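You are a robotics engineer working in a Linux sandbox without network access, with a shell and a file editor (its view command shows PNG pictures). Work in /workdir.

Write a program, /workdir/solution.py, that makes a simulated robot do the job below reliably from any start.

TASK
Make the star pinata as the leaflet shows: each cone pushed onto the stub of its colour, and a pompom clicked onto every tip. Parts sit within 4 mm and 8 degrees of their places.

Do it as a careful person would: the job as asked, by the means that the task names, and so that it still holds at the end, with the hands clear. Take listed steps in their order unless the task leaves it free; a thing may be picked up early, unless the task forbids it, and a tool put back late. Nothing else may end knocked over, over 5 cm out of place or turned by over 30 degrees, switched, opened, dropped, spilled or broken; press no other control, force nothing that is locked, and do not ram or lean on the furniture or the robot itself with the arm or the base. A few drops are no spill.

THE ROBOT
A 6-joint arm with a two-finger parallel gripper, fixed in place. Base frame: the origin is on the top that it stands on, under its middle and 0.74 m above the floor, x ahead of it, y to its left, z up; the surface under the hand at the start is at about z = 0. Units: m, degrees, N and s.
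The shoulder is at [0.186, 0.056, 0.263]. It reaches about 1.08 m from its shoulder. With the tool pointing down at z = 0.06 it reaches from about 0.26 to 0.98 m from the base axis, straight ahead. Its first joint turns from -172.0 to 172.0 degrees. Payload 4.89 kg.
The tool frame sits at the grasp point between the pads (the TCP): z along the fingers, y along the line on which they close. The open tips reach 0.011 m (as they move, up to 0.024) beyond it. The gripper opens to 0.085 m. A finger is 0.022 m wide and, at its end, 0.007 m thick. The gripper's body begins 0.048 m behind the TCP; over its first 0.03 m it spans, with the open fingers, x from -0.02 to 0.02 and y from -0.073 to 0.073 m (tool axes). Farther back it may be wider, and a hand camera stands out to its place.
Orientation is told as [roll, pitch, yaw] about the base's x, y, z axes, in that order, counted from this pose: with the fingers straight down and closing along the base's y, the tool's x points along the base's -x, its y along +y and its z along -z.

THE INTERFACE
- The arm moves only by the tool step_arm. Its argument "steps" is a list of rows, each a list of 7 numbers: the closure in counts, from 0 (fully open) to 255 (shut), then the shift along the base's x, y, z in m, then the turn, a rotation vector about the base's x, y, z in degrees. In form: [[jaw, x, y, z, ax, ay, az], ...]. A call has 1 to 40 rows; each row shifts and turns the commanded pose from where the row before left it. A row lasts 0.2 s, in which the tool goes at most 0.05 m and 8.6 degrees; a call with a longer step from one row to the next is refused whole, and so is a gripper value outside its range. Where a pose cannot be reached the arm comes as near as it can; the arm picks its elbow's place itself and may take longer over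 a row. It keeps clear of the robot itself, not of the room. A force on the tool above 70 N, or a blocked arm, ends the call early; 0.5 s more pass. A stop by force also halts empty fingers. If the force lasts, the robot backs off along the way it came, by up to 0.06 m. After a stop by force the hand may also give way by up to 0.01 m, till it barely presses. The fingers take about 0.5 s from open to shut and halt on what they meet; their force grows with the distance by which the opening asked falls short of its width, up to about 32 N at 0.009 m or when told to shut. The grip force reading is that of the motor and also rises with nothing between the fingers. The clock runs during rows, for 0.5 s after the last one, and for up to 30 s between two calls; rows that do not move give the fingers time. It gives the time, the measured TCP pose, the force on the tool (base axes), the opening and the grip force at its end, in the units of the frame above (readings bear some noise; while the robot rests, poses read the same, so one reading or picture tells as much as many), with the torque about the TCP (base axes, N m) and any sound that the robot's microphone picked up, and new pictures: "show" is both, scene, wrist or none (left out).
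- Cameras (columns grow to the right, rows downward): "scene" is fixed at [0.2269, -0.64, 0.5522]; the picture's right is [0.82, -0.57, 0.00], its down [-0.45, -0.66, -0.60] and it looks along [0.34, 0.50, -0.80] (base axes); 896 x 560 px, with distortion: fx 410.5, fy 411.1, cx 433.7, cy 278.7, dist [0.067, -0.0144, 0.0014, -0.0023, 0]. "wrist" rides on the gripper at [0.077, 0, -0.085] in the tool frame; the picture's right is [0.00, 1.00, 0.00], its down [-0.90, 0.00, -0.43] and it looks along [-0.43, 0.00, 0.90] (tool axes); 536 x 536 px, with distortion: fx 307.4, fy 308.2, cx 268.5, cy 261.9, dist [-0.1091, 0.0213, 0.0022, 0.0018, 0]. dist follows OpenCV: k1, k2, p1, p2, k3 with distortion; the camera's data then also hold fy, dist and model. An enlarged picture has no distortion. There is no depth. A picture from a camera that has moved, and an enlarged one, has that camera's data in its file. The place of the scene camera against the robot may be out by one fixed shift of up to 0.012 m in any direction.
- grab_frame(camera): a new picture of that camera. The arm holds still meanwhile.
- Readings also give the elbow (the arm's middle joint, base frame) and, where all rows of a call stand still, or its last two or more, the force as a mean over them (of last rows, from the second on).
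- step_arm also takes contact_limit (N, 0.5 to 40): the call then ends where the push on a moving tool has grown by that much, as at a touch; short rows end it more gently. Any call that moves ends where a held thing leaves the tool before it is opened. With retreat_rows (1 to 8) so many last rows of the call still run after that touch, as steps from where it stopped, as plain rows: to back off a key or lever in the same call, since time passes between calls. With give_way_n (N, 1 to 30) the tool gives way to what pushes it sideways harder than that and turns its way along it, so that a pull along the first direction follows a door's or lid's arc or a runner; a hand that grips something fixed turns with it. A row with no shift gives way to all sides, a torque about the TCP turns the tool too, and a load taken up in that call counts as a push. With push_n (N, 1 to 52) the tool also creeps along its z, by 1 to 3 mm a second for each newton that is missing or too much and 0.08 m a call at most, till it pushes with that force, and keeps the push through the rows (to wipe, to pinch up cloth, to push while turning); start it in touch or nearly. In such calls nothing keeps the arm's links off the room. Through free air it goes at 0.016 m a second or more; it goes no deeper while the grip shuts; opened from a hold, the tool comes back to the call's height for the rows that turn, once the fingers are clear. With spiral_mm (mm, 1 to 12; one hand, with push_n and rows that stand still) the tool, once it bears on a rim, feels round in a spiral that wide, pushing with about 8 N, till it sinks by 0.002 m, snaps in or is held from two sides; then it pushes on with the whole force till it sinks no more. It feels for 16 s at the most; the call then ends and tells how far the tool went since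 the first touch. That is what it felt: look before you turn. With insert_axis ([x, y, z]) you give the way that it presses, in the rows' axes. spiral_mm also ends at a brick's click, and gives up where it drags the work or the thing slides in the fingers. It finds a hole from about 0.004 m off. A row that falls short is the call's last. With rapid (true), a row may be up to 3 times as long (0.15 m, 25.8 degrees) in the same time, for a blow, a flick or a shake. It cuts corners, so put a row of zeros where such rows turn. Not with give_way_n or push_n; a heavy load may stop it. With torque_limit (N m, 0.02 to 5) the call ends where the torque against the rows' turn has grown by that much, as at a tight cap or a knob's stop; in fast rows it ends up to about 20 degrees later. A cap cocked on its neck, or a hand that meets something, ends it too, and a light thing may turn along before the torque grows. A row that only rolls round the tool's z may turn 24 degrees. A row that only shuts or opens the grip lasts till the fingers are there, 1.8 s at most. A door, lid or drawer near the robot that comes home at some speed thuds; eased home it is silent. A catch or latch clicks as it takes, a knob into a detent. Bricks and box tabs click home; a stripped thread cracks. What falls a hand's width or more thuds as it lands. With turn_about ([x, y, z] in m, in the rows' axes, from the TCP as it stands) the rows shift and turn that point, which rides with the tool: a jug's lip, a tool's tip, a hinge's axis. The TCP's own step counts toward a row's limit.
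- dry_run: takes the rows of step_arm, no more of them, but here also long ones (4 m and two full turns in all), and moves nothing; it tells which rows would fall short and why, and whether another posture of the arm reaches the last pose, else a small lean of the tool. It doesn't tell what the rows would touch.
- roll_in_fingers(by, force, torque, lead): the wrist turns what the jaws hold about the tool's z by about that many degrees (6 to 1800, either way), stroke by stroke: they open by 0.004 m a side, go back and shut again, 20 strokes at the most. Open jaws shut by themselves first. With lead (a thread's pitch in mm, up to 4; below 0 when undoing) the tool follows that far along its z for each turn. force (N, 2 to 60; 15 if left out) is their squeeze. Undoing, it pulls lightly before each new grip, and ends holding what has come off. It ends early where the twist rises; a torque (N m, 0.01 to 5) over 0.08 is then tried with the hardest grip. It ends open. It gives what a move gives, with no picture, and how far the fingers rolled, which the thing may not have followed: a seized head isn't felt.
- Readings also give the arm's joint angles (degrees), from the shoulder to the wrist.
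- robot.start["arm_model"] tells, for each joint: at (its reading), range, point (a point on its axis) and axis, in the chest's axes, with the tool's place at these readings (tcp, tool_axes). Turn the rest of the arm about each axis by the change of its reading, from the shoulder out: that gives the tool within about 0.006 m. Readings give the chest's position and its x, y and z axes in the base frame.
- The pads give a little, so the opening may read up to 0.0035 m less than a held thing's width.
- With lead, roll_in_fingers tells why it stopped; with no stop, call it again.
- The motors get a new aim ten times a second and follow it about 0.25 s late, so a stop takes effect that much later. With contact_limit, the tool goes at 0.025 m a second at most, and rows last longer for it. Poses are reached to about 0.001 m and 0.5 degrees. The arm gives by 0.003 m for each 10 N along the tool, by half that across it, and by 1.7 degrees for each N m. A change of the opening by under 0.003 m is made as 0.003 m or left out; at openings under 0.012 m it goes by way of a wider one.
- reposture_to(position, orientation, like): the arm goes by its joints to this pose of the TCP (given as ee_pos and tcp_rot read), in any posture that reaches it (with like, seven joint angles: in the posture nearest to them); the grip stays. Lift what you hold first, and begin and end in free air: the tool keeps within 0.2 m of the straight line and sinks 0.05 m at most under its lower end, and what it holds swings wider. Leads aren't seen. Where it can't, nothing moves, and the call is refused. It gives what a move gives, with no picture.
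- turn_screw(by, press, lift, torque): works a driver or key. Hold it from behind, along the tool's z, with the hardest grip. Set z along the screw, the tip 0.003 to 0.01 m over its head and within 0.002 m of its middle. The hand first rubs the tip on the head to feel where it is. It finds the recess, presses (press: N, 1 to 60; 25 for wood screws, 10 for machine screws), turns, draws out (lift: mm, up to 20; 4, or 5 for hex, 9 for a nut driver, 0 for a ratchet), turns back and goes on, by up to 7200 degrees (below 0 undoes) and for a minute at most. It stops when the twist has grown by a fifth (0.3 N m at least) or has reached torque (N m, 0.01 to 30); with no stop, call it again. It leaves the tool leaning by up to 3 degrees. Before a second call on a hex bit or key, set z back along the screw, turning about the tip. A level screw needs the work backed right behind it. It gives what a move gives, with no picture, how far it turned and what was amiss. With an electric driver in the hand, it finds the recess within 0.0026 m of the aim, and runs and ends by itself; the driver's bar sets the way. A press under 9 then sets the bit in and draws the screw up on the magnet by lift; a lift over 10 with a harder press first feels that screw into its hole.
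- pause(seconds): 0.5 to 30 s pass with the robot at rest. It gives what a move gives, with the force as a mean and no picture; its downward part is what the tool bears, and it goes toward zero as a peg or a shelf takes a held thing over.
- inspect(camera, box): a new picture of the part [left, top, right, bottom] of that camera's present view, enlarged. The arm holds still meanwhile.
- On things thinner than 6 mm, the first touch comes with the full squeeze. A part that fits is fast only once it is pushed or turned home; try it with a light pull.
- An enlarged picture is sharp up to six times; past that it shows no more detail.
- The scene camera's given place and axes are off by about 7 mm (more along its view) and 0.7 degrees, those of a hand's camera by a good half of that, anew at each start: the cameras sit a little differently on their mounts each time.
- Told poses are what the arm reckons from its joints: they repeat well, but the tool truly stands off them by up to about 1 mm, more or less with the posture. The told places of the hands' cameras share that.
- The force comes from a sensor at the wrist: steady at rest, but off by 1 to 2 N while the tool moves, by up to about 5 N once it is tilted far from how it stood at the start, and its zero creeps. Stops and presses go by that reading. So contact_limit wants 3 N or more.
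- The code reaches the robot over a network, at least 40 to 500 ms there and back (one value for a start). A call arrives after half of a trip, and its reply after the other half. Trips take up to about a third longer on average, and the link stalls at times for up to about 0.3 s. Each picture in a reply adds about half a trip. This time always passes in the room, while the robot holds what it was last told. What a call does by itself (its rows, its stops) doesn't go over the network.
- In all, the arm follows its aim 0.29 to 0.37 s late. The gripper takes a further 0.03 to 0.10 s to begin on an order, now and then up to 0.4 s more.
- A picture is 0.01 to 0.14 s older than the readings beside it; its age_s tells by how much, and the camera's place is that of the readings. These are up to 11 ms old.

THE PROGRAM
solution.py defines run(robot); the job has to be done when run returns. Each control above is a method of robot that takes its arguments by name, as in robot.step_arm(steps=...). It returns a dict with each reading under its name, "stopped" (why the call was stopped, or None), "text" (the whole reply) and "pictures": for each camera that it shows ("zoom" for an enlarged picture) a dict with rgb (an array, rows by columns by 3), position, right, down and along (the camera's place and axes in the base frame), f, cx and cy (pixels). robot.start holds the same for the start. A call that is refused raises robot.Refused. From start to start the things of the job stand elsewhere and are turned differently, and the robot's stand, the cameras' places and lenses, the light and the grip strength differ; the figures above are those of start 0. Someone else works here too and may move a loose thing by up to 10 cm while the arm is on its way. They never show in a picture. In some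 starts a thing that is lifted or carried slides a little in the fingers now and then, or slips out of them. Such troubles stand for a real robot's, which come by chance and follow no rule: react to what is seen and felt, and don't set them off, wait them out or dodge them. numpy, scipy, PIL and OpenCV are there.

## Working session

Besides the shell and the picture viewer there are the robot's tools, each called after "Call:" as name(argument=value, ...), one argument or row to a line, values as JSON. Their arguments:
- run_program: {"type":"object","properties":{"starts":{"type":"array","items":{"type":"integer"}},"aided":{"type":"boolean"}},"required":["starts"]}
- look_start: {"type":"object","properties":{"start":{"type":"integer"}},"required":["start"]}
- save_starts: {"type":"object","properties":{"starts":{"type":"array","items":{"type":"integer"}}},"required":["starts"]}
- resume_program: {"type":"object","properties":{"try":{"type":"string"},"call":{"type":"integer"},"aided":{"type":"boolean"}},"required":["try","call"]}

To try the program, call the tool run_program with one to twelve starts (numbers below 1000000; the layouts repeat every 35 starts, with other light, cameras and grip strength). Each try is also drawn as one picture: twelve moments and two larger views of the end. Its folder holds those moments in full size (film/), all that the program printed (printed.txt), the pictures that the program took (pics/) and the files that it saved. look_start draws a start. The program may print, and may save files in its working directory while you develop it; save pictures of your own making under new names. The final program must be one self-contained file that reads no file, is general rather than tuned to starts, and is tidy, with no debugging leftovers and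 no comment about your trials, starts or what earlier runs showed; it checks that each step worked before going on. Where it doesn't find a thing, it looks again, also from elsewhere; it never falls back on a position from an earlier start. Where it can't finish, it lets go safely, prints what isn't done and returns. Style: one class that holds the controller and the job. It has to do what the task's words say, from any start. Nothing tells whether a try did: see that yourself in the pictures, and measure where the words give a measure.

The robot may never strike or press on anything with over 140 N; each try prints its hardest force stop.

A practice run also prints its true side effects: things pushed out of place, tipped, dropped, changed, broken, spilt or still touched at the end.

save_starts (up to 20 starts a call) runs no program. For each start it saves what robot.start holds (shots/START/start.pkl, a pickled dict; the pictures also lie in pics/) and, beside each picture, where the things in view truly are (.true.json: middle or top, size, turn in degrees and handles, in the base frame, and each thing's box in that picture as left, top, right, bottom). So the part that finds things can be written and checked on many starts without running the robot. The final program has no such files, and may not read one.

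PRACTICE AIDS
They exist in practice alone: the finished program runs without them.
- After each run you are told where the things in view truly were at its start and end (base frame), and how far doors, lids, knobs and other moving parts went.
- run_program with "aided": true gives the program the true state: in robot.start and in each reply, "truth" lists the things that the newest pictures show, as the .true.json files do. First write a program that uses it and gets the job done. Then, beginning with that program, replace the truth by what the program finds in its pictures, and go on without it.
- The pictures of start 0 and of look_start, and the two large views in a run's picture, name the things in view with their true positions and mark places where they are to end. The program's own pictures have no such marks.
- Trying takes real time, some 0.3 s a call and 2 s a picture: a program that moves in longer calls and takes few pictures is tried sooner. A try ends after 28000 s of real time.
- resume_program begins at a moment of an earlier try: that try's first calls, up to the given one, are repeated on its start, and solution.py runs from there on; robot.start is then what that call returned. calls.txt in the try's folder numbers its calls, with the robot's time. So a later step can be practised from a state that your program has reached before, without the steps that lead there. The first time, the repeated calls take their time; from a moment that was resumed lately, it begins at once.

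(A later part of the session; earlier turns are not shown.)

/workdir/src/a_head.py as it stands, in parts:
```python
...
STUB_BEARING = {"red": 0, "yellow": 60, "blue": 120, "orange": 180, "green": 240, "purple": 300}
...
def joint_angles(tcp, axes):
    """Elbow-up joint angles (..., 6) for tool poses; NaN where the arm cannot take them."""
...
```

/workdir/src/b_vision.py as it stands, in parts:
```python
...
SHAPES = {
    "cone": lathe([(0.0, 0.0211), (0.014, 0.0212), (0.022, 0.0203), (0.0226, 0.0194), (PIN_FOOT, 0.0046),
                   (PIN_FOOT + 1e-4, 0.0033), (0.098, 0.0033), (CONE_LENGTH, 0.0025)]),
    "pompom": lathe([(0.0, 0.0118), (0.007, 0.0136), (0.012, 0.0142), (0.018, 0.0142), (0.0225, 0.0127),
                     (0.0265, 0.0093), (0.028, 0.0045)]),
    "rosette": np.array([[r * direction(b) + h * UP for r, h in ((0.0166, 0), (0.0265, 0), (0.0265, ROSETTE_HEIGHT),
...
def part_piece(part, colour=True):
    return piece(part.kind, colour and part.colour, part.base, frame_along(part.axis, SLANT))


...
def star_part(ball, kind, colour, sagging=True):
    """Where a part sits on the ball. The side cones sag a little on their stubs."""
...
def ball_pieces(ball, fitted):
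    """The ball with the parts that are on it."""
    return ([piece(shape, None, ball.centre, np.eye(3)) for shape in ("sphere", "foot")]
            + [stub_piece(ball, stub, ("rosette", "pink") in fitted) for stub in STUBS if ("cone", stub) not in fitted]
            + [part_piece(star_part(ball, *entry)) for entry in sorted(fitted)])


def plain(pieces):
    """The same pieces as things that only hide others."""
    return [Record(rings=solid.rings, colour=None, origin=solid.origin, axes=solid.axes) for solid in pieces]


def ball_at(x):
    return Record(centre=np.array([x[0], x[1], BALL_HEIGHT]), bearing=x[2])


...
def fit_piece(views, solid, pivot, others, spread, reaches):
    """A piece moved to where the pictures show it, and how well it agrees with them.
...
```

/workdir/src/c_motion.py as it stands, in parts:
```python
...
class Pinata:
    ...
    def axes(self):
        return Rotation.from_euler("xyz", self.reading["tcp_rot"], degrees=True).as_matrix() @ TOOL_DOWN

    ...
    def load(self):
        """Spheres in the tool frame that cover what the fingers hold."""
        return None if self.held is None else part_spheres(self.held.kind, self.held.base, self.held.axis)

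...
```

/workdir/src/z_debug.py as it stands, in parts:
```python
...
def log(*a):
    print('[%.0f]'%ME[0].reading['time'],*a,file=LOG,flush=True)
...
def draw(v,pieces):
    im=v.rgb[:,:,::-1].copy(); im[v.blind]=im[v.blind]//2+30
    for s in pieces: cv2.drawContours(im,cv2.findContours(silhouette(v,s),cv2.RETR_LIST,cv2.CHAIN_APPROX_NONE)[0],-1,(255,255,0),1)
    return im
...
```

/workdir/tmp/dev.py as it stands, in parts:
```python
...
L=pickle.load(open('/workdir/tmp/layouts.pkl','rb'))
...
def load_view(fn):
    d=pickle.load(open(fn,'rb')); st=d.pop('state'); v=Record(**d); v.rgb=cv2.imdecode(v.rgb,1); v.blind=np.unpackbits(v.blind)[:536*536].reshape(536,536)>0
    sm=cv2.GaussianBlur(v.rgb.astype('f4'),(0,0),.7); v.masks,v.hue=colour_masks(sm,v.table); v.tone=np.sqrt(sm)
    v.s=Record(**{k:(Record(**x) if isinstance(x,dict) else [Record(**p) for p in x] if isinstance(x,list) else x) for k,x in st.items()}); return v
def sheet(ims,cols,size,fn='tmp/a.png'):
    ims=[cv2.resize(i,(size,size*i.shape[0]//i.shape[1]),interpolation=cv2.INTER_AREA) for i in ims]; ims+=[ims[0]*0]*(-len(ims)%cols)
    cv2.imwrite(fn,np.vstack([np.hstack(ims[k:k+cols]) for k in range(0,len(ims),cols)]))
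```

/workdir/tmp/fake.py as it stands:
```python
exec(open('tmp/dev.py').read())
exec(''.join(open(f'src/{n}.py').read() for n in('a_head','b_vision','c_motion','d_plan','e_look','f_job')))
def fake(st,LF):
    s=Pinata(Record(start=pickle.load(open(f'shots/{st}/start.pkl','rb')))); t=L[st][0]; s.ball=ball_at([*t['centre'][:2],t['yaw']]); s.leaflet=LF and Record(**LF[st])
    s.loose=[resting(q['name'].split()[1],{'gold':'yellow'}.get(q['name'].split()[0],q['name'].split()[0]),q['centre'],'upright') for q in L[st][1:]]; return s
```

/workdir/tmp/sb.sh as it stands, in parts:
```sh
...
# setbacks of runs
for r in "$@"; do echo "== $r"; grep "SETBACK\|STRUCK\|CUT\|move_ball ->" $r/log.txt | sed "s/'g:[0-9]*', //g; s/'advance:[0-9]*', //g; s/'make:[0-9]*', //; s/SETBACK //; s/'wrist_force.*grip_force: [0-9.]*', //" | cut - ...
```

Call:
run_program(
  starts=[24,25,26,27,28,29,30,31,32,34],
  aided=true,
)

```text
start 24: the program ran to its end; ended at 124 s after 70 calls; force stops 0; side effects: none; picture: runs/030_start24/film.png
truly, at the start (base frame, m): pinata ball middle [0.451, -0.552, 0.092], turned 52.0 degrees; red cone middle [0.424, -0.39, 0.05], turned 121.0 degrees; yellow cone middle [0.277, -0.696, 0.05], turned -179.0 degrees; blue cone middle [0.305, -0.622, 0.05], turned 92.0 degrees; orange cone middle [0.278, -0.776, 0.05], turned -12.0 degrees; green cone middle [0.232, -0.629, 0.05], turned 160.0 degrees; purple cone middle [0.192, -0.747, 0.05], turned -9.0 degrees; pink cone middle [0.268, -0.391, 0.05], turned -110.0 degrees; gold rosette middle [0.444, -0.713, 0.005], turned -180.0 degrees; white pompom middle [0.336, -0.775, 0.013], turned -112.0 degrees; white pompom middle [0.242, -0.881, 0.013], turned 99.0 degrees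; white pompom middle [0.34, -0.826, 0.013], turned 103.0 degrees; white pompom middle [0.242, -0.288, 0.013], turned -11.0 degrees; white pompom middle [0.508, -0.377, 0.013], turned -106.0 degrees; white pompom middle [0.32, -0.308, 0.013], turned -81.0 degrees; white pompom middle [0.373, -0.062, 0.013], turned 175.0 degrees
truly, at the end (base frame, m): pinata ball middle [0.451, -0.552, 0.092], turned 52.0 degrees; red cone middle [0.424, -0.39, 0.05], turned 121.0 degrees; yellow cone middle [0.277, -0.696, 0.05], turned -179.0 degrees; blue cone middle [0.305, -0.622, 0.05], turned 92.0 degrees; orange cone middle [0.278, -0.776, 0.05], turned -12.0 degrees; green cone middle [0.232, -0.629, 0.05], turned 160.0 degrees; purple cone middle [0.192, -0.747, 0.05], turned -9.0 degrees; pink cone middle [0.268, -0.391, 0.05], turned -110.0 degrees; gold rosette middle [0.444, -0.713, 0.005], turned -180.0 degrees; white pompom middle [0.336, -0.775, 0.013], turned -112.0 degrees; white pompom middle [0.242, -0.881, 0.013], turned 99.0 degrees; white pompom middle [0.34, -0.826, 0.013], turned 103.0 degrees; white pompom middle [0.242, -0.288, 0.013], turned -11.0 degrees; white pompom middle [0.508, -0.377, 0.013], turned -106.0 degrees; white pompom middle [0.32, -0.308, 0.013], turned -81.0 degrees; white pompom middle [0.373, -0.062, 0.013], turned 175.0 degrees
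fitted 0 clicked 0 setbacks 2 pics 23 cpu 14

start 25: the program ran to its end; ended at 131 s after 68 calls; force stops 0; side effects: none; picture: runs/030_start25/film.png
truly, at the start (base frame, m): pinata ball middle [0.557, -0.142, 0.092], turned -55.0 degrees; red cone middle [0.276, -0.063, 0.05], turned 112.0 degrees; yellow cone middle [0.767, -0.262, 0.05], turned 71.0 degrees; blue cone middle [0.393, -0.015, 0.05], turned -35.0 degrees; orange cone middle [1.036, -0.431, 0.05], turned -124.0 degrees; green cone middle [0.305, 0.198, 0.05], turned 179.0 degrees; purple cone middle [0.692, -0.354, 0.05], turned 52.0 degrees; pink cone middle [0.341, -0.19, 0.05], turned -162.0 degrees; gold rosette middle [0.963, -0.239, 0.005], turned -168.0 degrees; white pompom middle [0.837, -0.517, 0.013], turned 141.0 degrees; white pompom middle [0.878, -0.281, 0.013], turned 61.0 degrees; white pompom middle [0.887, -0.366, 0.013], turned 65.0 degrees; white pompom middle [0.475, 0.076, 0.013], turned -46.0 degrees; white pompom middle [0.429, -0.085, 0.013], turned -114.0 degrees; white pompom middle [0.641, -0.038, 0.013], turned 94.0 degrees; white pompom middle [0.42, 0.173, 0.013], turned -59.0 degrees
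truly, at the end (base frame, m): pinata ball middle [0.557, -0.142, 0.092], turned -55.0 degrees; red cone middle [0.276, -0.063, 0.05], turned 112.0 degrees; yellow cone middle [0.767, -0.262, 0.05], turned 71.0 degrees; blue cone middle [0.393, -0.015, 0.05], turned -35.0 degrees; orange cone middle [1.036, -0.431, 0.05], turned -124.0 degrees; green cone middle [0.305, 0.198, 0.05], turned 179.0 degrees; purple cone middle [0.692, -0.354, 0.05], turned 52.0 degrees; pink cone middle [0.341, -0.19, 0.05], turned -162.0 degrees; gold rosette middle [0.963, -0.239, 0.005], turned -168.0 degrees; white pompom middle [0.837, -0.517, 0.013], turned 141.0 degrees; white pompom middle [0.878, -0.281, 0.013], turned 61.0 degrees; white pompom middle [0.887, -0.366, 0.013], turned 65.0 degrees; white pompom middle [0.475, 0.076, 0.013], turned -46.0 degrees; white pompom middle [0.429, -0.085, 0.013], turned -114.0 degrees; white pompom middle [0.641, -0.038, 0.013], turned 94.0 degrees; white pompom middle [0.42, 0.173, 0.013], turned -59.0 degrees
fitted 0 clicked 0 setbacks 0 pics 23 cpu 13

start 26: the program ran to its end; ended at 187 s after 114 calls; force stops 0; side effects: none; picture: runs/030_start26/film.png
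truly, at the start (base frame, m): pinata ball middle [0.512, -0.437, 0.092], turned 72.0 degrees; red cone middle [0.7, -0.206, 0.05], turned -66.0 degrees; yellow cone middle [0.491, -0.265, 0.05], turned -2.0 degrees; blue cone middle [0.791, -0.48, 0.05], turned -111.0 degrees; orange cone middle [0.272, -0.369, 0.05], turned 88.0 degrees; green cone middle [0.65, -0.315, 0.05], turned -48.0 degrees; purple cone middle [0.286, -0.238, 0.05], turned -13.0 degrees; pink cone middle [0.693, -0.487, 0.05], turned 5.0 degrees; gold rosette middle [0.357, -0.345, 0.005], turned 163.0 degrees; white pompom middle [0.261, -0.308, 0.013], turned 1.0 degrees; white pompom middle [0.173, -0.366, 0.013], turned -55.0 degrees; white pompom middle [0.198, -0.458, 0.013], turned -88.0 degrees; white pompom middle [0.728, -0.367, 0.013], turned 55.0 degrees; white pompom middle [0.597, -0.249, 0.013], turned 21.0 degrees; white pompom middle [0.778, -0.311, 0.013], turned 29.0 degrees; white pompom middle [0.909, -0.203, 0.013], turned -140.0 degrees
truly, at the end (base frame, m): pinata ball middle [0.608, -0.448, 0.092], turned 70.0 degrees; red cone middle [0.7, -0.206, 0.05], turned -66.0 degrees; yellow cone middle [0.491, -0.265, 0.05], turned -2.0 degrees; blue cone middle [0.791, -0.48, 0.05], turned -111.0 degrees; orange cone middle [0.272, -0.369, 0.05], turned 88.0 degrees; green cone middle [0.65, -0.315, 0.05], turned -48.0 degrees; purple cone middle [0.286, -0.238, 0.05], turned -13.0 degrees; pink cone middle [0.693, -0.487, 0.05], turned 5.0 degrees; gold rosette middle [0.357, -0.345, 0.005], turned 163.0 degrees; white pompom middle [0.261, -0.308, 0.013], turned 1.0 degrees; white pompom middle [0.173, -0.366, 0.013], turned -55.0 degrees; white pompom middle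 [0.198, -0.458, 0.013], turned -88.0 degrees; white pompom middle [0.728, -0.367, 0.013], turned 55.0 degrees; white pompom middle [0.597, -0.249, 0.013], turned 21.0 degrees; white pompom middle [0.778, -0.311, 0.013], turned 29.0 degrees; white pompom middle [0.909, -0.203, 0.013], turned -140.0 degrees
fitted 0 clicked 0 setbacks 1 pics 35 cpu 19

start 27: the program ran to its end; ended at 265 s after 105 calls; force stops 0; side effects: none; picture: runs/030_start27/film.png
truly, at the start (base frame, m): pinata ball middle [0.473, -0.537, 0.092], turned -63.0 degrees; red cone middle [0.244, -0.307, 0.05], turned 166.0 degrees; yellow cone middle [0.278, -0.482, 0.05], turned -3.0 degrees; blue cone middle [0.339, -0.186, 0.05], turned -86.0 degrees; orange cone middle [0.484, -0.808, 0.05], turned 114.0 degrees; green cone middle [0.358, 0.005, 0.05], turned 11.0 degrees; purple cone middle [0.306, -0.553, 0.05], turned -65.0 degrees; pink cone middle [0.484, -0.177, 0.05], turned -126.0 degrees; gold rosette middle [0.319, -0.786, 0.005], turned -149.0 degrees; white pompom middle [0.223, -0.854, 0.013], turned -118.0 degrees; white pompom middle [0.367, -0.882, 0.013], turned 111.0 degrees; white pompom middle [0.255, -0.661, 0.013], turned 99.0 degrees; white pompom middle [0.523, -0.317, 0.013], turned -21.0 degrees; white pompom middle [0.379, -0.375, 0.013], turned -75.0 degrees; white pompom middle [0.264, -0.093, 0.013], turned 174.0 degrees; white pompom middle [0.279, -0.408, 0.013], turned -77.0 degrees
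truly, at the end (base frame, m): pinata ball middle [0.473, -0.537, 0.092], turned -63.0 degrees; red cone middle [0.244, -0.307, 0.05], turned 166.0 degrees; yellow cone middle [0.278, -0.482, 0.05], turned -3.0 degrees; blue cone middle [0.339, -0.186, 0.05], turned -86.0 degrees; orange cone middle [0.484, -0.808, 0.05], turned 114.0 degrees; green cone middle [0.358, 0.005, 0.05], turned 11.0 degrees; purple cone middle [0.306, -0.553, 0.05], turned -65.0 degrees; pink cone middle [0.484, -0.177, 0.05], turned -126.0 degrees; gold rosette middle [0.319, -0.786, 0.005], turned -149.0 degrees; white pompom middle [0.223, -0.854, 0.013], turned -118.0 degrees; white pompom middle [0.367, -0.882, 0.013], turned 111.0 degrees; white pompom middle [0.255, -0.661, 0.013], turned 99.0 degrees; white pompom middle [0.523, -0.317, 0.013], turned -21.0 degrees; white pompom middle [0.379, -0.375, 0.013], turned -75.0 degrees; white pompom middle [0.264, -0.093, 0.013], turned 174.0 degrees; white pompom middle [0.279, -0.408, 0.013], turned -77.0 degrees
fitted 0 clicked 0 setbacks 3 pics 34 cpu 41

start 28: the program ran to its end; ended at 129 s after 68 calls; force stops 0; side effects: none; picture: runs/030_start28/film.png
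truly, at the start (base frame, m): pinata ball middle [0.566, -0.288, 0.092], turned 36.0 degrees; red cone middle [0.694, -0.531, 0.05], turned -107.0 degrees; yellow cone middle [0.253, -0.547, 0.05], turned 76.0 degrees; blue cone middle [0.876, -0.314, 0.05], turned -111.0 degrees; orange cone middle [0.21, -0.32, 0.05], turned -106.0 degrees; green cone middle [0.761, -0.213, 0.05], turned 64.0 degrees; purple cone middle [0.161, -0.471, 0.05], turned -92.0 degrees; pink cone middle [0.721, -0.413, 0.05], turned -169.0 degrees; gold rosette middle [0.36, -0.282, 0.005], turned -103.0 degrees; white pompom middle [0.409, -0.424, 0.013], turned 113.0 degrees; white pompom middle [0.278, -0.341, 0.013], turned -144.0 degrees; white pompom middle [0.567, -0.542, 0.013], turned 108.0 degrees; white pompom middle [0.521, -0.515, 0.013], turned -74.0 degrees; white pompom middle [0.834, -0.497, 0.013], turned 74.0 degrees; white pompom middle [1.022, -0.371, 0.013], turned -111.0 degrees; white pompom middle [0.887, -0.252, 0.013], turned 49.0 degrees
truly, at the end (base frame, m): pinata ball middle [0.566, -0.288, 0.092], turned 36.0 degrees; red cone middle [0.694, -0.531, 0.05], turned -107.0 degrees; yellow cone middle [0.253, -0.547, 0.05], turned 76.0 degrees; blue cone middle [0.876, -0.314, 0.05], turned -111.0 degrees; orange cone middle [0.21, -0.32, 0.05], turned -106.0 degrees; green cone middle [0.761, -0.213, 0.05], turned 64.0 degrees; purple cone middle [0.161, -0.471, 0.05], turned -92.0 degrees; pink cone middle [0.721, -0.413, 0.05], turned -169.0 degrees; gold rosette middle [0.36, -0.282, 0.005], turned -103.0 degrees; white pompom middle [0.409, -0.424, 0.013], turned 113.0 degrees; white pompom middle [0.278, -0.341, 0.013], turned -144.0 degrees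; white pompom middle [0.567, -0.542, 0.013], turned 108.0 degrees; white pompom middle [0.521, -0.515, 0.013], turned -74.0 degrees; white pompom middle [0.834, -0.497, 0.013], turned 74.0 degrees; white pompom middle [1.022, -0.371, 0.013], turned -111.0 degrees; white pompom middle [0.887, -0.252, 0.013], turned 49.0 degrees
fitted 0 clicked 0 setbacks 0 pics 23 cpu 13

start 29: the program ran to its end; ended at 115 s after 69 calls; force stops 0; side effects: none; picture: runs/030_start29/film.png
truly, at the start (base frame, m): pinata ball middle [0.329, -0.52, 0.092], turned 94.0 degrees; red cone middle [0.542, -0.284, 0.05], turned -171.0 degrees; yellow cone middle [0.525, -0.572, 0.05], turned 148.0 degrees; blue cone middle [0.289, -0.35, 0.05], turned -148.0 degrees; orange cone middle [0.445, -0.67, 0.05], turned 101.0 degrees; green cone middle [0.265, -0.226, 0.05], turned -130.0 degrees; purple cone middle [0.213, -0.488, 0.05], turned 78.0 degrees; pink cone middle [0.344, -0.03, 0.05], turned -166.0 degrees; gold rosette middle [0.208, -0.665, 0.005], turned 179.0 degrees; white pompom middle [0.343, -0.795, 0.013], turned -96.0 degrees; white pompom middle [0.504, -0.475, 0.013], turned 31.0 degrees; white pompom middle [0.358, -0.686, 0.013], turned 63.0 degrees; white pompom middle [0.452, -0.144, 0.013], turned -165.0 degrees; white pompom middle [0.325, -0.249, 0.013], turned -77.0 degrees; white pompom middle [0.281, -0.005, 0.013], turned -67.0 degrees; white pompom middle [0.459, 0.104, 0.013], turned 93.0 degrees
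truly, at the end (base frame, m): pinata ball middle [0.329, -0.52, 0.092], turned 94.0 degrees; red cone middle [0.542, -0.284, 0.05], turned -171.0 degrees; yellow cone middle [0.525, -0.572, 0.05], turned 148.0 degrees; blue cone middle [0.289, -0.35, 0.05], turned -148.0 degrees; orange cone middle [0.445, -0.67, 0.05], turned 101.0 degrees; green cone middle [0.265, -0.226, 0.05], turned -130.0 degrees; purple cone middle [0.213, -0.488, 0.05], turned 78.0 degrees; pink cone middle [0.344, -0.03, 0.05], turned -166.0 degrees; gold rosette middle [0.208, -0.665, 0.005], turned 179.0 degrees; white pompom middle [0.343, -0.795, 0.013], turned -96.0 degrees; white pompom middle [0.504, -0.475, 0.013], turned 31.0 degrees; white pompom middle [0.358, -0.686, 0.013], turned 63.0 degrees; white pompom middle [0.452, -0.144, 0.013], turned -165.0 degrees; white pompom middle [0.325, -0.249, 0.013], turned -77.0 degrees; white pompom middle [0.281, -0.005, 0.013], turned -67.0 degrees
fitted 0 clicked 0 setbacks 1 pics 23 cpu 14

start 30: the program ran to its end; ended at 110 s after 68 calls; force stops 0; side effects: none; picture: runs/030_start30/film.png
truly, at the start (base frame, m): pinata ball middle [0.443, -0.367, 0.092], turned 165.0 degrees; red cone middle [0.543, -0.223, 0.05], turned -79.0 degrees; yellow cone middle [0.203, -0.178, 0.05], turned -80.0 degrees; blue cone middle [0.901, -0.524, 0.05], turned -106.0 degrees; orange cone middle [0.308, -0.432, 0.05], turned 6.0 degrees; green cone middle [0.721, -0.327, 0.05], turned 104.0 degrees; purple cone middle [0.234, -0.354, 0.05], turned -63.0 degrees; pink cone middle [0.612, -0.37, 0.05], turned -136.0 degrees; gold rosette middle [0.19, -0.515, 0.005], turned -170.0 degrees; white pompom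 middle [0.468, -0.49, 0.013], turned -34.0 degrees; white pompom middle [0.166, -0.348, 0.013], turned -153.0 degrees; white pompom middle [0.383, -0.539, 0.013], turned 175.0 degrees; white pompom middle [0.852, -0.381, 0.013], turned -178.0 degrees; white pompom middle [0.627, -0.478, 0.013], turned -57.0 degrees; white pompom middle [0.705, -0.396, 0.013], turned 48.0 degrees; white pompom middle [0.965, -0.504, 0.013], turned -50.0 degrees
truly, at the end (base frame, m): pinata ball middle [0.443, -0.367, 0.092], turned 165.0 degrees; red cone middle [0.543, -0.223, 0.05], turned -79.0 degrees; yellow cone middle [0.203, -0.178, 0.05], turned -80.0 degrees; blue cone middle [0.901, -0.524, 0.05], turned -106.0 degrees; orange cone middle [0.308, -0.432, 0.05], turned 6.0 degrees; green cone middle [0.721, -0.327, 0.05], turned 104.0 degrees; purple cone middle [0.234, -0.354, 0.05], turned -63.0 degrees; pink cone middle [0.612, -0.37, 0.05], turned -136.0 degrees; gold rosette middle [0.19, -0.515, 0.005], turned -170.0 degrees; white pompom middle [0.468, -0.49, 0.013], turned -34.0 degrees; white pompom middle [0.166, -0.348, 0.013], turned -153.0 degrees; white pompom middle [0.383, -0.539, 0.013], turned 175.0 degrees; white pompom middle [0.852, -0.381, 0.013], turned -178.0 degrees; white pompom middle [0.627, -0.478, 0.013], turned -57.0 degrees; white pompom middle [0.705, -0.396, 0.013], turned 48.0 degrees; white pompom middle [0.965, -0.504, 0.013], turned -50.0 degrees
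fitted 0 clicked 0 setbacks 0 pics 23 cpu 13

start 31: the program ran to its end; ended at 158 s after 103 calls; force stops 0; side effects: none; picture: runs/030_start31/film.png
truly, at the start (base frame, m): pinata ball middle [0.454, -0.274, 0.092], turned -163.0 degrees; red cone middle [0.961, -0.411, 0.05], turned 30.0 degrees; yellow cone middle [0.308, -0.338, 0.05], turned 160.0 degrees; blue cone middle [0.824, -0.391, 0.05], turned -149.0 degrees; orange cone middle [0.068, -0.452, 0.05], turned -163.0 degrees; green cone middle [0.806, -0.47, 0.05], turned 76.0 degrees; purple cone middle [0.488, -0.461, 0.05], turned 64.0 degrees; pink cone middle [0.604, -0.387, 0.05], turned -59.0 degrees; gold rosette middle [0.156, -0.245, 0.005], turned -174.0 degrees; white pompom middle [0.198, -0.413, 0.013], turned -92.0 degrees; white pompom middle [0.06, -0.363, 0.013], turned -145.0 degrees; white pompom middle [0.277, -0.404, 0.013], turned -152.0 degrees; white pompom middle [0.664, -0.46, 0.013], turned 35.0 degrees; white pompom middle [0.425, -0.545, 0.013], turned 129.0 degrees; white pompom middle [0.849, -0.548, 0.013], turned -103.0 degrees; white pompom middle [0.596, -0.449, 0.013], turned -7.0 degrees
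truly, at the end (base frame, m): pinata ball middle [0.402, -0.283, 0.092], turned -162.0 degrees; red cone middle [0.961, -0.411, 0.05], turned 30.0 degrees; yellow cone middle [0.308, -0.338, 0.05], turned 160.0 degrees; blue cone middle [0.824, -0.391, 0.05], turned -149.0 degrees; orange cone middle [0.068, -0.452, 0.05], turned -163.0 degrees; green cone middle [0.806, -0.47, 0.05], turned 76.0 degrees; purple cone middle [0.488, -0.461, 0.05], turned 64.0 degrees; pink cone middle [0.604, -0.387, 0.05], turned -59.0 degrees; gold rosette middle [0.156, -0.245, 0.005], turned -174.0 degrees; white pompom middle [0.198, -0.413, 0.013], turned -92.0 degrees; white pompom middle [0.06, -0.363, 0.013], turned -145.0 degrees; white pompom middle [0.277, -0.404, 0.013], turned -152.0 degrees; white pompom middle [0.664, -0.46, 0.013], turned 35.0 degrees; white pompom middle [0.425, -0.545, 0.013], turned 129.0 degrees; white pompom middle [0.849, -0.548, 0.013], turned -103.0 degrees; white pompom middle [0.596, -0.449, 0.013], turned -7.0 degrees
fitted 0 clicked 0 setbacks 1 pics 35 cpu 19

start 32: the program ran to its end; ended at 104 s after 68 calls; force stops 0; side effects: none; picture: runs/030_start32/film.png
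truly, at the start (base frame, m): pinata ball middle [0.333, -0.355, 0.092], turned -165.0 degrees; red cone middle [0.664, -0.472, 0.05], turned -147.0 degrees; yellow cone middle [0.469, -0.184, 0.05], turned -89.0 degrees; blue cone middle [0.604, -0.133, 0.05], turned 175.0 degrees; orange cone middle [0.468, -0.326, 0.05], turned -106.0 degrees; green cone middle [0.907, -0.128, 0.05], turned 104.0 degrees; purple cone middle [0.549, -0.319, 0.05], turned 132.0 degrees; pink cone middle [0.775, -0.237, 0.05], turned -16.0 degrees; gold rosette middle [0.269, -0.145, 0.005], turned -164.0 degrees; white pompom middle [0.133, -0.418, 0.013], turned -81.0 degrees; white pompom middle [0.526, -0.476, 0.013], turned 154.0 degrees; white pompom middle [0.462, -0.429, 0.013], turned 47.0 degrees; white pompom middle [0.597, -0.247, 0.013], turned -103.0 degrees; white pompom middle [0.84, -0.467, 0.013], turned 110.0 degrees; white pompom middle [0.682, -0.222, 0.013], turned -123.0 degrees; white pompom middle [0.858, -0.406, 0.013], turned -107.0 degrees
truly, at the end (base frame, m): pinata ball middle [0.333, -0.355, 0.092], turned -165.0 degrees; red cone middle [0.664, -0.472, 0.05], turned -147.0 degrees; yellow cone middle [0.469, -0.184, 0.05], turned -89.0 degrees; blue cone middle [0.604, -0.133, 0.05], turned 175.0 degrees; orange cone middle [0.468, -0.326, 0.05], turned -106.0 degrees; green cone middle [0.907, -0.128, 0.05], turned 104.0 degrees; purple cone middle [0.549, -0.319, 0.05], turned 132.0 degrees; pink cone middle [0.775, -0.237, 0.05], turned -16.0 degrees; gold rosette middle [0.269, -0.145, 0.005], turned -164.0 degrees; white pompom middle [0.133, -0.418, 0.013], turned -81.0 degrees; white pompom middle [0.526, -0.476, 0.013], turned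 154.0 degrees; white pompom middle [0.462, -0.429, 0.013], turned 47.0 degrees; white pompom middle [0.597, -0.247, 0.013], turned -103.0 degrees; white pompom middle [0.84, -0.467, 0.013], turned 110.0 degrees; white pompom middle [0.682, -0.222, 0.013], turned -123.0 degrees; white pompom middle [0.858, -0.406, 0.013], turned -107.0 degrees
fitted 0 clicked 0 setbacks 0 pics 23 cpu 13

start 34: the program ran to its end; ended at 114 s after 68 calls; force stops 0; side effects: none; picture: runs/030_start34/film.png
truly, at the start (base frame, m): pinata ball middle [0.59, -0.382, 0.092], turned -125.0 degrees; red cone middle [0.66, -0.137, 0.05], turned 81.0 degrees; yellow cone middle [0.04, -0.314, 0.05], turned -47.0 degrees; blue cone middle [0.838, -0.023, 0.05], turned 156.0 degrees; orange cone middle [0.281, -0.296, 0.05], turned -35.0 degrees; green cone middle [0.822, -0.264, 0.05], turned -8.0 degrees; purple cone middle [0.516, -0.216, 0.05], turned 61.0 degrees; pink cone middle [0.805, -0.47, 0.05], turned 161.0 degrees; gold rosette middle [0.43, -0.451, 0.005], turned -108.0 degrees; white pompom middle [0.186, -0.291, 0.013], turned -46.0 degrees; white pompom middle [0.449, -0.259, 0.013], turned 169.0 degrees; white pompom middle [0.279, -0.461, 0.013], turned -174.0 degrees; white pompom middle [0.813, -0.325, 0.013], turned -15.0 degrees; white pompom middle [0.735, -0.295, 0.013], turned 117.0 degrees; white pompom middle [0.687, -0.194, 0.013], turned 20.0 degrees; white pompom middle [1.009, -0.336, 0.013], turned -99.0 degrees
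truly, at the end (base frame, m): pinata ball middle [0.59, -0.382, 0.092], turned -125.0 degrees; red cone middle [0.66, -0.137, 0.05], turned 81.0 degrees; yellow cone middle [0.04, -0.314, 0.05], turned -47.0 degrees; orange cone middle [0.281, -0.296, 0.05], turned -35.0 degrees; green cone middle [0.822, -0.264, 0.05], turned -8.0 degrees; purple cone middle [0.516, -0.216, 0.05], turned 61.0 degrees; pink cone middle [0.805, -0.47, 0.05], turned 161.0 degrees; gold rosette middle [0.43, -0.451, 0.005], turned -108.0 degrees; white pompom middle [0.186, -0.291, 0.013], turned -46.0 degrees; white pompom middle [0.449, -0.259, 0.013], turned 169.0 degrees; white pompom middle [0.279, -0.461, 0.013], turned -174.0 degrees; white pompom middle [0.813, -0.325, 0.013], turned -15.0 degrees; white pompom middle [0.735, -0.295, 0.013], turned 117.0 degrees; white pompom middle [0.687, -0.194, 0.013], turned 20.0 degrees; white pompom middle [1.009, -0.336, 0.013], turned -99.0 degrees
fitted 0 clicked 0 setbacks 0 pics 23 cpu 13
```

```bash
cd /workdir; for k in 24 26 27 29 31; do echo "== $k"; grep -h "leaflet \[\|SETBACK\|calibrate\|CUT\|find_room\|ease\|look_at" runs/030_start$k/log.txt | cut -c1-140| sed "s/'g:[0-9]*', //g; s/'advance:[0-9]*', //g; s/'make:[0-9]*', //; s/array//g" | awk '!s[$0]++'  ; done; grep -h find_room runs/030_*/log.txt | grep -v SETB; python - <<'E'
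exec(open('tmp/fake.py').read())
got={}
for r in sorted(glob.glob('runs/02[2-9]_*')+glob.glob('runs/030_*')):
    for f in sorted(glob.glob(r+'/v0[123]*.pkl')):
        lf=pickle.load(open(f,'rb'))['state']['leaflet']
        if lf and lf.get('share',1)>.45: got[int(r.split('start')[1])%35]=lf; break
print(sorted(set(range(35))-set(got)))
old=pickle.load(open('tmp/leaflets.pkl','rb'))
pickle.dump({k:got.get(k,old[k]) for k in range(35)},open('tmp/leaflets2.pkl','wb'))
E
```

```text
== 24
[14]   leaflet [1, 2, 3] [106.4, -484.2] 86.2 share 0.45 score 68 d 0.279
[44] CUT None ['wrist_force: [2.3, -1.6, -0.2]', 'gripper_width: 0.0851', 'grip_force: 0.1', "out of reach, approached as far as the arm can
[44] SETBACK the arm was stopped on its way ['survey:1170', 'go_and_look:1111', 'travel:988']
[45] CUT None ['wrist_force: [2.8, -1.5, -0.7]', 'gripper_width: 0.0851', 'grip_force: 0.0', "out of reach, approached as far as the arm can
[45] SETBACK the arm was stopped on its way ['survey:1170', 'go_and_look:1111', 'travel:988']
[51]   leaflet [4, 5, 6, 7, 8] [113.9, -490.8] 85.8 share 0.56 score 71 d 0.282
[62]   leaflet [9, 10] [113.4, -491.2] 85.6 share 0.65 score 73 d 0.282
[62] find_room -> ('leaflet', ([ 0.113, -0.491]), 86, 15, [])
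[68] look_at_ball -> (12, [454.3, -553.1], 52.2, 15)
[113] calibrate -> ([-0.8, 0.9, -7.6], ([-0.18, -0.26,  0.1 ]))
[123] look_at_ball -> (23, [450.7, -553.1], 51.9, 15)
== 26
[12]   leaflet [1, 2, 3] [476.4, -119.3] 355.1 share 0.66 score 67 d 0.225
[33] ease_aside -> [497.7, 53.1, 391.2]
[61]   leaflet [4, 5, 6, 7, 8] [465.1, -114.5] -5.6 share 0.49 score 79 d 0.217
[71]   leaflet [9, 10] [467.3, -108.1] -5.4 share 0.72 score 76 d 0.221
[71] find_room -> ('leaflet', ([ 0.467, -0.108]), -5, 15, [])
[77] look_at_ball -> (12, [508.0, -440.9], 72.0, 15)
[120] SETBACK the pictures of the ball disagree ['_adv:1733', 'calibrate:1249']
[132] look_at_ball -> (24, [609.3, -452.8], 69.8, 15)
[176] calibrate -> ([2.7, -2.6, -1.1], ([0.28, 0.01, 0.26]))
[186] look_at_ball -> (35, [607.7, -447.6], 69.7, 15)
== 27
[15]   leaflet [1, 2, 3] [200.3, -572.3] 86.0 share 0.66 score 63 d 0.353
[15] ease_aside -> [112.6, -336.8, 601.3]
[41] CUT None ['wrist_force: [0.3, 0.4, -0.7]', 'gripper_width: 0.0853', 'grip_force: 0.2', "out of reach, approached as far as the arm can:
[41] SETBACK the arm was stopped on its way ['survey:1170', 'go_and_look:1111', 'travel:988']
[63] SETBACK there is no free way for the arm ['survey:1170', 'go_and_look:1111', 'travel:972']
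[139] SETBACK there is no free way for the arm ['survey:1170', 'go_and_look:1111', 'travel:972']
[176]   leaflet [4, 5, 6, 7, 8, 9, 10, 11, 12, 13, 14, 15, 16, 17, 18, 19] [153.2, -590.1] 63.9 share 0.08 score 72 d 0.340
[200]   leaflet [20, 21] [194.5, -577.3] 84.7 share 0.56 score 72 d 0.355
[200] find_room -> ('leaflet', ([ 0.195, -0.577]), 85, 14, [('pompom', 'white')])
[207] look_at_ball -> (23, [471.7, -534.9], 297.5, 15)
[253] calibrate -> ([-1.8, 1.2, 0.8], ([-0.04,  0.15,  0.07]))
[264] look_at_ball -> (34, [472.5, -535.9], 297.4, 15)
== 29
[12]   leaflet [1, 2, 3] [72.0, -475.1] 90.2 share 0.51 score 48 d 0.299
[12] ease_aside -> [374.4, -130.9, 601.3]
[33] CUT None ['wrist_force: [-0.5, 1.0, -1.1]', 'gripper_width: 0.0853', 'grip_force: 0.1', "out of reach, approached as far as the arm can
[33] SETBACK the arm was stopped on its way ['survey:1170', 'go_and_look:1111', 'travel:988']
[43]   leaflet [4, 5, 6, 7, 8] [81.0, -459.2] 90.7 share 0.83 score 54 d 0.283
[56]   leaflet [9, 10] [79.6, -460.6] 88.8 share 0.67 score 73 d 0.277
[56] find_room -> ('leaflet', ([ 0.08 , -0.461]), 89, 15, [])
[62] look_at_ball -> (12, [329.4, -517.2], 94.1, 15)
[105] calibrate -> ([0.8, 1.8, -5.6], ([-0.18,  0.06,  0.11]))
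[114] look_at_ball -> (23, [328.8, -519.8], 94.0, 15)
== 31
[12]   leaflet [1, 2, 3] [541.4, -127.8] 356.0 share 0.85 score 68 d 0.284
[12] ease_aside -> [386.0, -101.1, 602.4]
[39]   leaflet [4, 5, 6, 7, 8] [535.4, -128.9] 354.3 share 0.54 score 78 d 0.284
[49]   leaflet [9, 10] [539.4, -127.6] 355.9 share 0.64 score 72 d 0.283
[49] find_room -> ('leaflet', ([ 0.539, -0.128]), 356, 15, [])
[55] look_at_ball -> (12, [450.9, -273.9], 197.8, 15)
[96] SETBACK the pictures of the ball disagree ['_adv:1733', 'calibrate:1249']
[110] look_at_ball -> (24, [403.9, -280.2], 198.2, 15)
[149] calibrate -> ([0.7, -4.0, -4.8], ([-0.27, -0.02,  0.32]))
[158] look_at_ball -> (35, [402.4, -282.3], 197.9, 15)
[62] find_room -> ('leaflet', array([ 0.113, -0.491]), 86, 15, [])
[62] find_room -> ('leaflet', array([ 0.553, -0.386]), 132, 15, [])
[71] find_room -> ('leaflet', array([ 0.467, -0.108]), -5, 15, [])
[200] find_room -> ('leaflet', array([ 0.195, -0.577]), 85, 14, [('pompom', 'white')])
[60] find_room -> ('leaflet', array([ 0.518, -0.101]), 3, 15, [])
[56] find_room -> ('leaflet', array([ 0.08 , -0.461]), 89, 15, [])
[52] find_room -> ('leaflet', array([ 0.536, -0.109]), -1, 15, [])
[49] find_room -> ('leaflet', array([ 0.539, -0.128]), 356, 15, [])
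[48] find_room -> ('leaflet', array([ 0.486, -0.053]), -4, 15, [])
[54] find_room -> ('leaflet', array([ 0.565, -0.055]), 6, 15, [])
[0, 1, 2, 3, 33]
```

```bash
cd /workdir && grep -h "out of reach" runs/0[23]*/log.txt | sed "s/.*out of reach//" | cut -c1-330 | sort | uniq -c; cat > tmp/sh3.py <<'E'
exec(open('tmp/fake.py').read())
r=sys.argv[1]; ims=[]
for n in sys.argv[2:]:
    v=load_view('runs/%s/v%03d.pkl'%(r,int(n))); print(n,joint_angles(*v.tool).round(0),end=' '); ims.append(draw(v,[part_piece(p) for p in v.s.loose]))
sheet(ims,4,400)
E
python tmp/sh3.py 030_start27 4 5 6 7 8 9 10 11
```

```text
      1  ['g:1672', 'find_room:1214', 'free_shoulder:1198', 'travel:966']
      1 , approached as far as the arm can: row 1 (row 1: the arm would meet the robot's body; short by 0.019 m and 2.0 degrees)"]
      1 , approached as far as the arm can: row 10 (row 10: the arm would meet the robot's body; short by 0.009 m and 1.0 degrees)"]
      1 , approached as far as the arm can: row 12 (row 12: the arm would meet the robot's body; short by 0.011 m and 0.0 degrees)"]
      1 , approached as far as the arm can: row 12 (row 12: the arm would meet the robot's body; short by 0.014 m and 5.0 degrees)"]
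      1 , approached as far as the arm can: row 12 (row 12: the arm would meet the robot's body; short by 0.015 m and 7.0 degrees)"]
      1 , approached as far as the arm can: row 19 (row 19: the arm would meet the robot's body; short by 0.007 m and 0.0 degrees)"]
      1 , approached as far as the arm can: row 20 (row 20: the arm would meet the robot's body; short by 0.017 m and 2.0 degrees)"]
      1 , approached as far as the arm can: row 22 (row 22: the arm would meet the robot's body; short by 0.024 m and 1.0 degrees)"]
      1 , approached as far as the arm can: row 23 (row 23: the arm would meet the robot's body; short by 0.02 m and 2.0 degrees)"]
      1 , approached as far as the arm can: row 27 (row 27: the arm would meet the robot's body; short by 0.012 m and 4.0 degrees)"]
      1 , approached as far as the arm can: row 4 (row 4: the arm would meet the robot's body; short by 0.008 m and 1.0 degrees)"]
      1 , approached as far as the arm can: row 9 (row 9: the arm would meet the robot's body; short by 0.014 m and 0.0 degrees)"]
4 [-68.  36.  34.  76.  75. 113.] 5 [-94. -36. 106.  74.  75. 106.] 6 [-135.  -40.  109.   82.   81.  146.] 7 [-43. -38. 107.  77.  76. 119.] 8 [-42.  34.  37.  79.  77. 119.] 9 [-103.   40.   28.   76.  103. -124.] 10 [  -3.   41.   27.   76.  103. -123.] 11 [ 44.  -9.  87.  69. 103. -55.] 
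```

View /workdir/tmp/a.png

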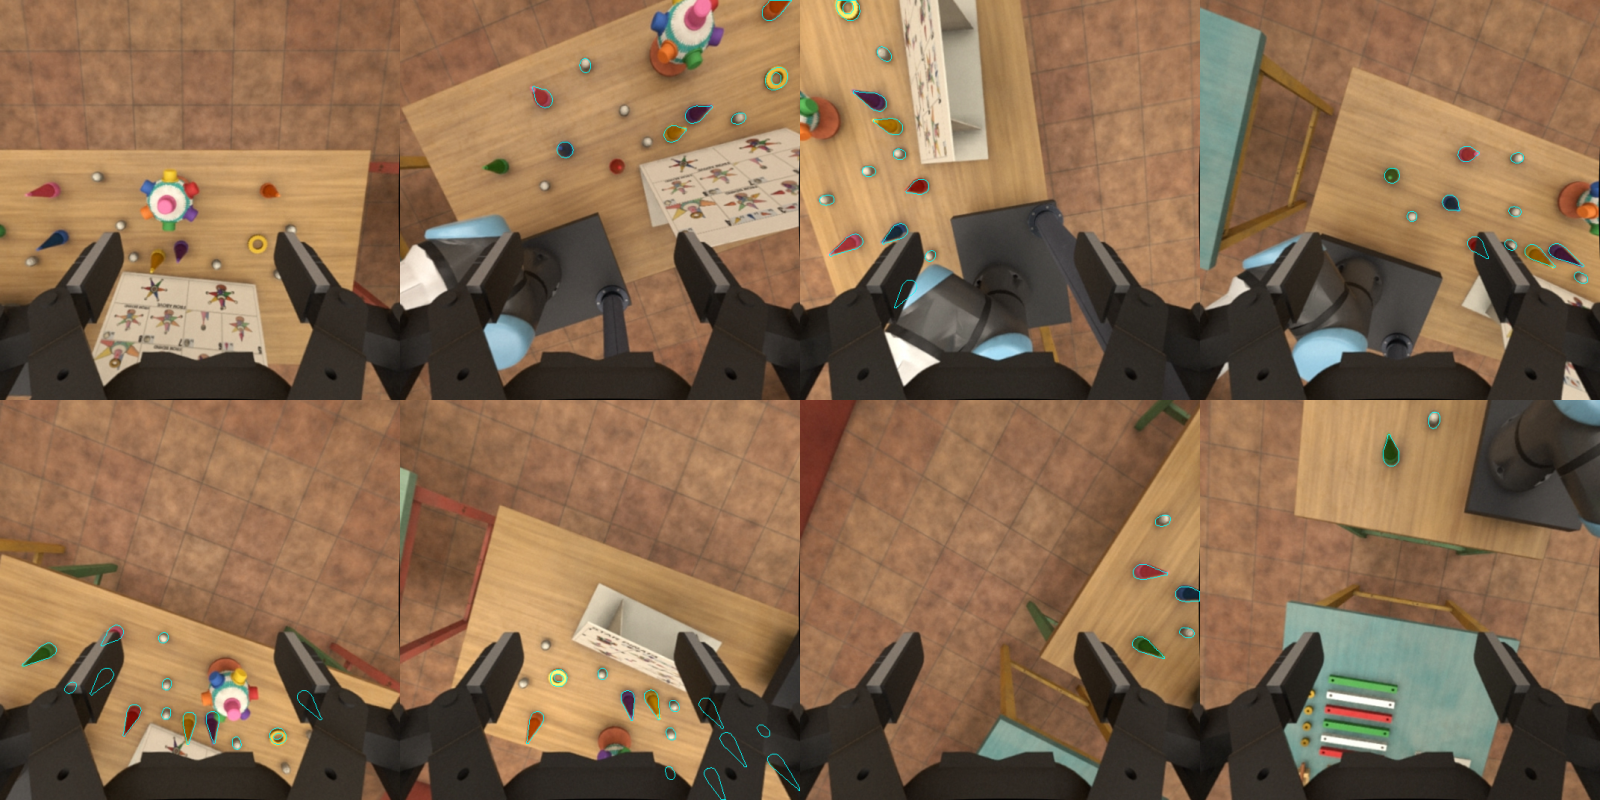

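```bash
cd /workdir && for r in runs/024_* runs/026_* runs/027_* runs/028_*; do echo -n "$r: "; grep -A3 "pick ('cone'" $r/log.txt | grep -o "" >/dev/null; awk '/pick \(.cone/{c=1} /pick \(.(pompom|rosette)/{c=0} /pick ->/{if(c)printf "%s%s ",$4,$5}' $r/log.txt; echo; done | sed 's/(0.0//g; s/)//g'; for r in runs/026_*; do echo -n "$r: "; awk '/pick \(.cone/{c=0} /pick \(.(pompom|rosette)/{c=1} /pick ->/{if(c&&n++<7)printf "%s%s ",$4,$5}' $r/log.txt; echo; done | sed 's/(0.0//g; s/)//g'; cat tmp/x1.py; grep -v "^\[.*----" runs/028_start46/log.txt | cut -c1-250 | tail -12
```

```text
runs/024_start0: 4,9.7 396,9.6 392,6.8 4,9.4 396,9.7 392,8.5 4,11.4 
runs/024_start1: 401,11.1 401,10.9 394,8.6 401,11.1 401,10.9 391,8.2 388,7.7 
runs/024_start2: 4,13.2 387,8.4 397,10.9 4,12.8 4,14.7 387,10.5 4,12.3 
runs/024_start3: 396,10.5 392,9.5 4,11.3 389,8.9 396,10.1 4,13.2 392,8.1 
runs/024_start4: 403,8.7 395,6.6 395,6.3 395,6.6 395,8.6 391,6.7 391,6.0 
runs/024_start6: 4,13.2 4,12.5 4,11.0 392,7.5 4,13.6 389,10.0 4,14.2 
runs/026_start40: 4,10.0 4,11.7 392,8.6 392,7.8 404,10.6 4,11.1 4,9.2 
runs/026_start42: 4,11.9 4,9.7 4,12.0 396,9.9 392,9.7 4,12.6 4,12.1 4,10.2 
runs/026_start43: 4,15.7 397,12.8 392,11.7 4,15.2 4,15.3 4,15.2 4,14.9 
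runs/026_start44: 393,9.3 4,12.1 4,12.6 393,9.5 393,9.7 4,11.8 387,9.0 
runs/026_start45: 4,9.0 
runs/026_start46: 389,10.2 396,16.6 384,11.2 389,11.9 391,14.2 389,11.3 389,11.4 389,10.8 389,10.1 389,11.8 
runs/027_start46: 
runs/028_start46: 4,11.0 
runs/026_start40: 532,27.2 236,18.5 236,19.2 236,18.4 236,18.3 236,18.6 24,18.7 
runs/026_start42: 547,26.1 239,15.7 236,15.9 236,18.0 239,15.9 236,16.6 236,17.9 
runs/026_start43: 548,39.8 24,20.5 24,20.4 24,24.4 24,19.8 235,19.8 24,20.2 
runs/026_start44: 532,22.4 237,17.7 241,17.9 241,17.7 241,18.3 241,18.3 237,17.9 
runs/026_start45: 
runs/026_start46: 
def probe(s,tcp,axes,seat,limit,pat):
    A=level_frame(seat.axis)
    s.settle(tcp+0.003*seat.axis,axes); zero=s.rest()
    def show(tag):
        F=(np.array(s.reading['wrist_force'])-zero)@A; p=1e3*(s.tcp-tcp)@A
        print('%s d%.1f(%.1f,%.1f) F%.1f(%.1f,%.1f) w%.1f/%.0f r%s'%(tag,-p[2],p[0],p[1],F[2],F[0],F[1],1e3*s.reading['gripper_width'],s.reading['grip_force'],(turn_between(axes,s.axes)@A).round(1).tolist()),file=LOG); return F,p
    def step(v,tw=(0,0,0)): s.send([np.append(A@np.array(v)*1e-3,A@np.array(tw,float))]+3*[np.zeros(6)])
    print('tool y in seat frame',(axes[:,1]@A).round(2),file=LOG)
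    line=np.zeros(2)
    def push(tag,n,stop):
        nonlocal line
        F,p=show(tag); hits=0
        for k in range(n):
            step([*(0.6*(line-p[:2])),0.4 if F[2]>2.2 else -1.0]); F,p=show(tag)
            line=line+unit(F[:2])*np.clip(0.4*(np.linalg.norm(F[:2])-.5),0,.7); hits+=F[2]>2.2
            if hits>=stop or -p[2]>18: break
        return -p[2]
    d=push('a',16,4)
    if d<18:
        for k in range(3): step([0,0,0.8]); show('back')
        for k in range(14):
            F,p=show('tw'); step([*(0.6*(line-p[:2])),0 if F[2]>2.2 else -1.0],(0,0,4 if k==0 else 8*(-1)**k))
    raise SystemError
Pinata.slide_on=probe
_r2=run
def run(robot):
    try: _r2(robot)
    except SystemError: pass
GRIPS['cone'].shut=0.038
tw d11.2(0.4,0.6) F-0.3(0.5,-0.4) w40.8/14 r[-0.2, -0.2, -3.5]
tw d11.9(0.1,0.4) F-0.8(-0.5,-0.6) w40.8/13 r[0.1, -0.4, 4.3]
tw d13.5(0.5,0.2) F-0.3(0.2,-0.7) w40.8/13 r[-0.2, -0.0, -3.8]
tw d14.3(0.1,0.4) F-0.4(0.1,-0.4) w40.8/14 r[0.0, 0.1, 4.3]
tw d15.5(0.8,0.5) F-0.5(0.3,-0.7) w40.8/13 r[0.2, -0.2, -3.8]
tw d16.4(0.4,0.4) F0.6(-2.5,-1.0) w40.0/11 r[-0.1, -0.2, 4.0]
tw d16.7(0.6,0.5) F0.5(1.5,-0.9) w40.0/11 r[-0.0, -0.3, -3.7]
tw d18.0(0.2,0.7) F0.6(-1.9,-1.5) w40.0/11 r[0.0, -0.2, 4.2]
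tw d19.4(0.4,0.6) F0.4(2.1,-1.0) w40.0/11 r[-0.1, -0.2, -3.9]
tw d19.6(-0.0,0.8) F2.9(-0.3,-1.4) w40.8/13 r[-0.3, -0.1, 4.2]
tw d19.8(0.5,0.5) F1.0(1.2,-1.4) w40.8/13 r[-0.1, -0.2, -3.5]
tw d20.8(0.3,0.4) F1.8(-0.4,0.7) w40.8/13 r[-0.2, -0.0, 4.0]
```

```bash
cd /workdir && cat > tmp/t_proud.py <<'E'
exec(open('tmp/fake.py').read())
import re
def proud(view,ball,fitted):
    out=[]
    for stub in STUB_BEARING:
        cone=part_piece(star_part(ball,'cone',stub))
        others=plain(ball_pieces(ball,fitted-{('cone',stub)})); others=[o for o in others if o.rings is not SHAPES['side stub']]
        seen,share=fit_piece([view],cone,cone.origin,others,(0.001,0.006,4.0),(0.008,0.004,0.002,0.0015))
        out.append('%5.1f/%.2f'%((seen.origin-cone.origin)@cone.axes[:,2]*1e3,share))
    return out
for r in sorted(glob.glob(sys.argv[1])):
    for m in re.findall(r'look_at_ball -> \((\d+), \[([-\d.]+), ([-\d.]+)\], ([\d.]+)',open(r+'/log.txt').read())[-2:]:
        v=load_view(r+'/v%03d.pkl'%int(m[0])); 
        if len(v.s.fitted)>12: print(r,m[0],proud(v,ball_at([float(m[1])/1e3,float(m[2])/1e3,float(m[3])]),v.s.fitted))
E
python tmp/t_proud.py 'runs/02[46]_*'; grep -n "find_room" runs/029_start13/log.txt; python - <<'E'
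exec(open('tmp/fake.py').read())
v=load_view('runs/029_start13/v011.pkl')
T=np.array([t['centre'][:2] for t in L[13]])
for p in v.s.loose:
    d=np.linalg.norm(T-p.spot,axis=1).min()
    if d>0.015: print(p)
E
```

```text
runs/024_start0 204 [' -3.2/0.84', ' -3.2/0.84', ' -0.7/0.75', ' -2.2/0.80', ' -2.5/0.82', ' -2.8/0.92']
runs/024_start0 206 [' -2.4/0.57', ' -3.8/0.79', ' -3.9/0.81', ' -2.9/0.82', ' -2.4/0.81', ' -2.3/0.84']
runs/024_start1 210 [' -3.1/0.83', '  0.3/0.78', ' -3.8/0.79', ' -2.8/0.98', ' -2.4/0.85', ' -2.5/0.82']
runs/024_start1 215 [' -3.3/0.85', '  0.0/0.75', ' -3.6/0.76', ' -2.7/0.94', ' -2.3/0.82', ' -2.7/0.91']
runs/024_start2 171 [' -3.5/0.82', ' -2.6/0.92', ' -2.9/0.78', ' -2.2/0.82', ' -3.1/0.84', ' -3.3/0.82']
runs/024_start2 173 [' -3.3/0.83', ' -2.6/0.80', ' -3.3/0.79', ' -2.7/0.81', ' -3.0/0.82', ' -2.9/0.81']
runs/024_start3 146 [' -0.0/0.77', ' -2.4/0.80', ' -2.9/0.80', ' -3.3/0.90', ' -2.9/0.80', ' -2.8/0.79']
runs/024_start3 154 [' -3.2/0.80', ' -2.6/0.83', ' -2.8/0.79', ' -2.3/0.80', ' -2.8/0.80', ' -2.6/0.78']
runs/024_start4 183 [' -3.7/0.85', ' -3.8/0.81', ' -3.7/0.78', ' -2.2/0.81', ' -2.7/0.82', ' -2.9/0.83']
runs/024_start4 185 [' -3.9/0.73', ' -2.1/0.70', ' -1.5/0.72', ' -3.1/0.84', ' -3.2/0.80', ' -4.4/0.77']
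runs/024_start6 175 [' -2.9/0.83', ' -2.4/0.80', ' -0.3/0.77', '  0.4/0.78', ' -2.8/0.80', ' -2.6/0.80']
runs/024_start6 177 [' -3.1/0.83', ' -3.5/0.85', ' -3.3/0.79', ' -2.5/0.78', '  0.3/0.78', ' -4.0/0.53']
runs/026_start40 175 [' -3.1/0.83', ' -3.1/0.82', ' -1.2/0.75', ' -3.2/0.82', ' -3.3/0.86', ' -2.8/0.91']
runs/026_start40 177 [' -1.0/0.72', ' -3.3/0.82', ' -4.3/0.81', ' -3.7/0.87', ' -3.6/0.84', ' -3.1/0.65']
runs/026_start42 554 [' -2.9/0.82', ' -2.8/0.85', ' -4.2/0.86', ' -2.6/0.92', ' -3.0/0.82', ' -2.3/0.82']
runs/026_start42 556 [' -2.8/0.82', ' -2.9/0.83', ' -4.3/0.86', ' -2.7/0.91', ' -3.0/0.84', ' -2.3/0.81']
runs/026_start43 155 [' -3.3/0.82', ' -2.7/0.83', ' -3.5/0.79', ' -2.5/0.77', ' -3.0/0.90', ' -2.9/0.92']
runs/026_start43 157 [' -3.1/0.81', ' -2.6/0.83', ' -3.3/0.79', ' -3.2/0.86', ' -3.3/0.81', ' -3.0/0.80']
runs/026_start44 155 [' -3.1/0.91', ' -2.8/0.87', ' -3.7/0.81', ' -3.3/0.83', ' -3.1/0.80', ' -2.8/0.85']
runs/026_start44 157 [' -2.6/0.85', ' -4.3/0.78', ' -4.0/0.80', ' -3.7/0.83', ' -3.1/0.81', ' -2.3/0.80']
7:[70] find_room -> ('leaflet', array([ 0.489, -0.108]), 0, 16, [])
namespace(kind='pompom', colour='white', base=array([ 0.2906, -0.1058,  0.    ]), axis=array([0., 0., 1.]), spot=array([ 0.2906, -0.1058]), posture='upright', bearing=np.float64(0.0), score=np.float64(0.6621399176954732), range=np.float64(0.8251349413100098), time=38.4)
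```

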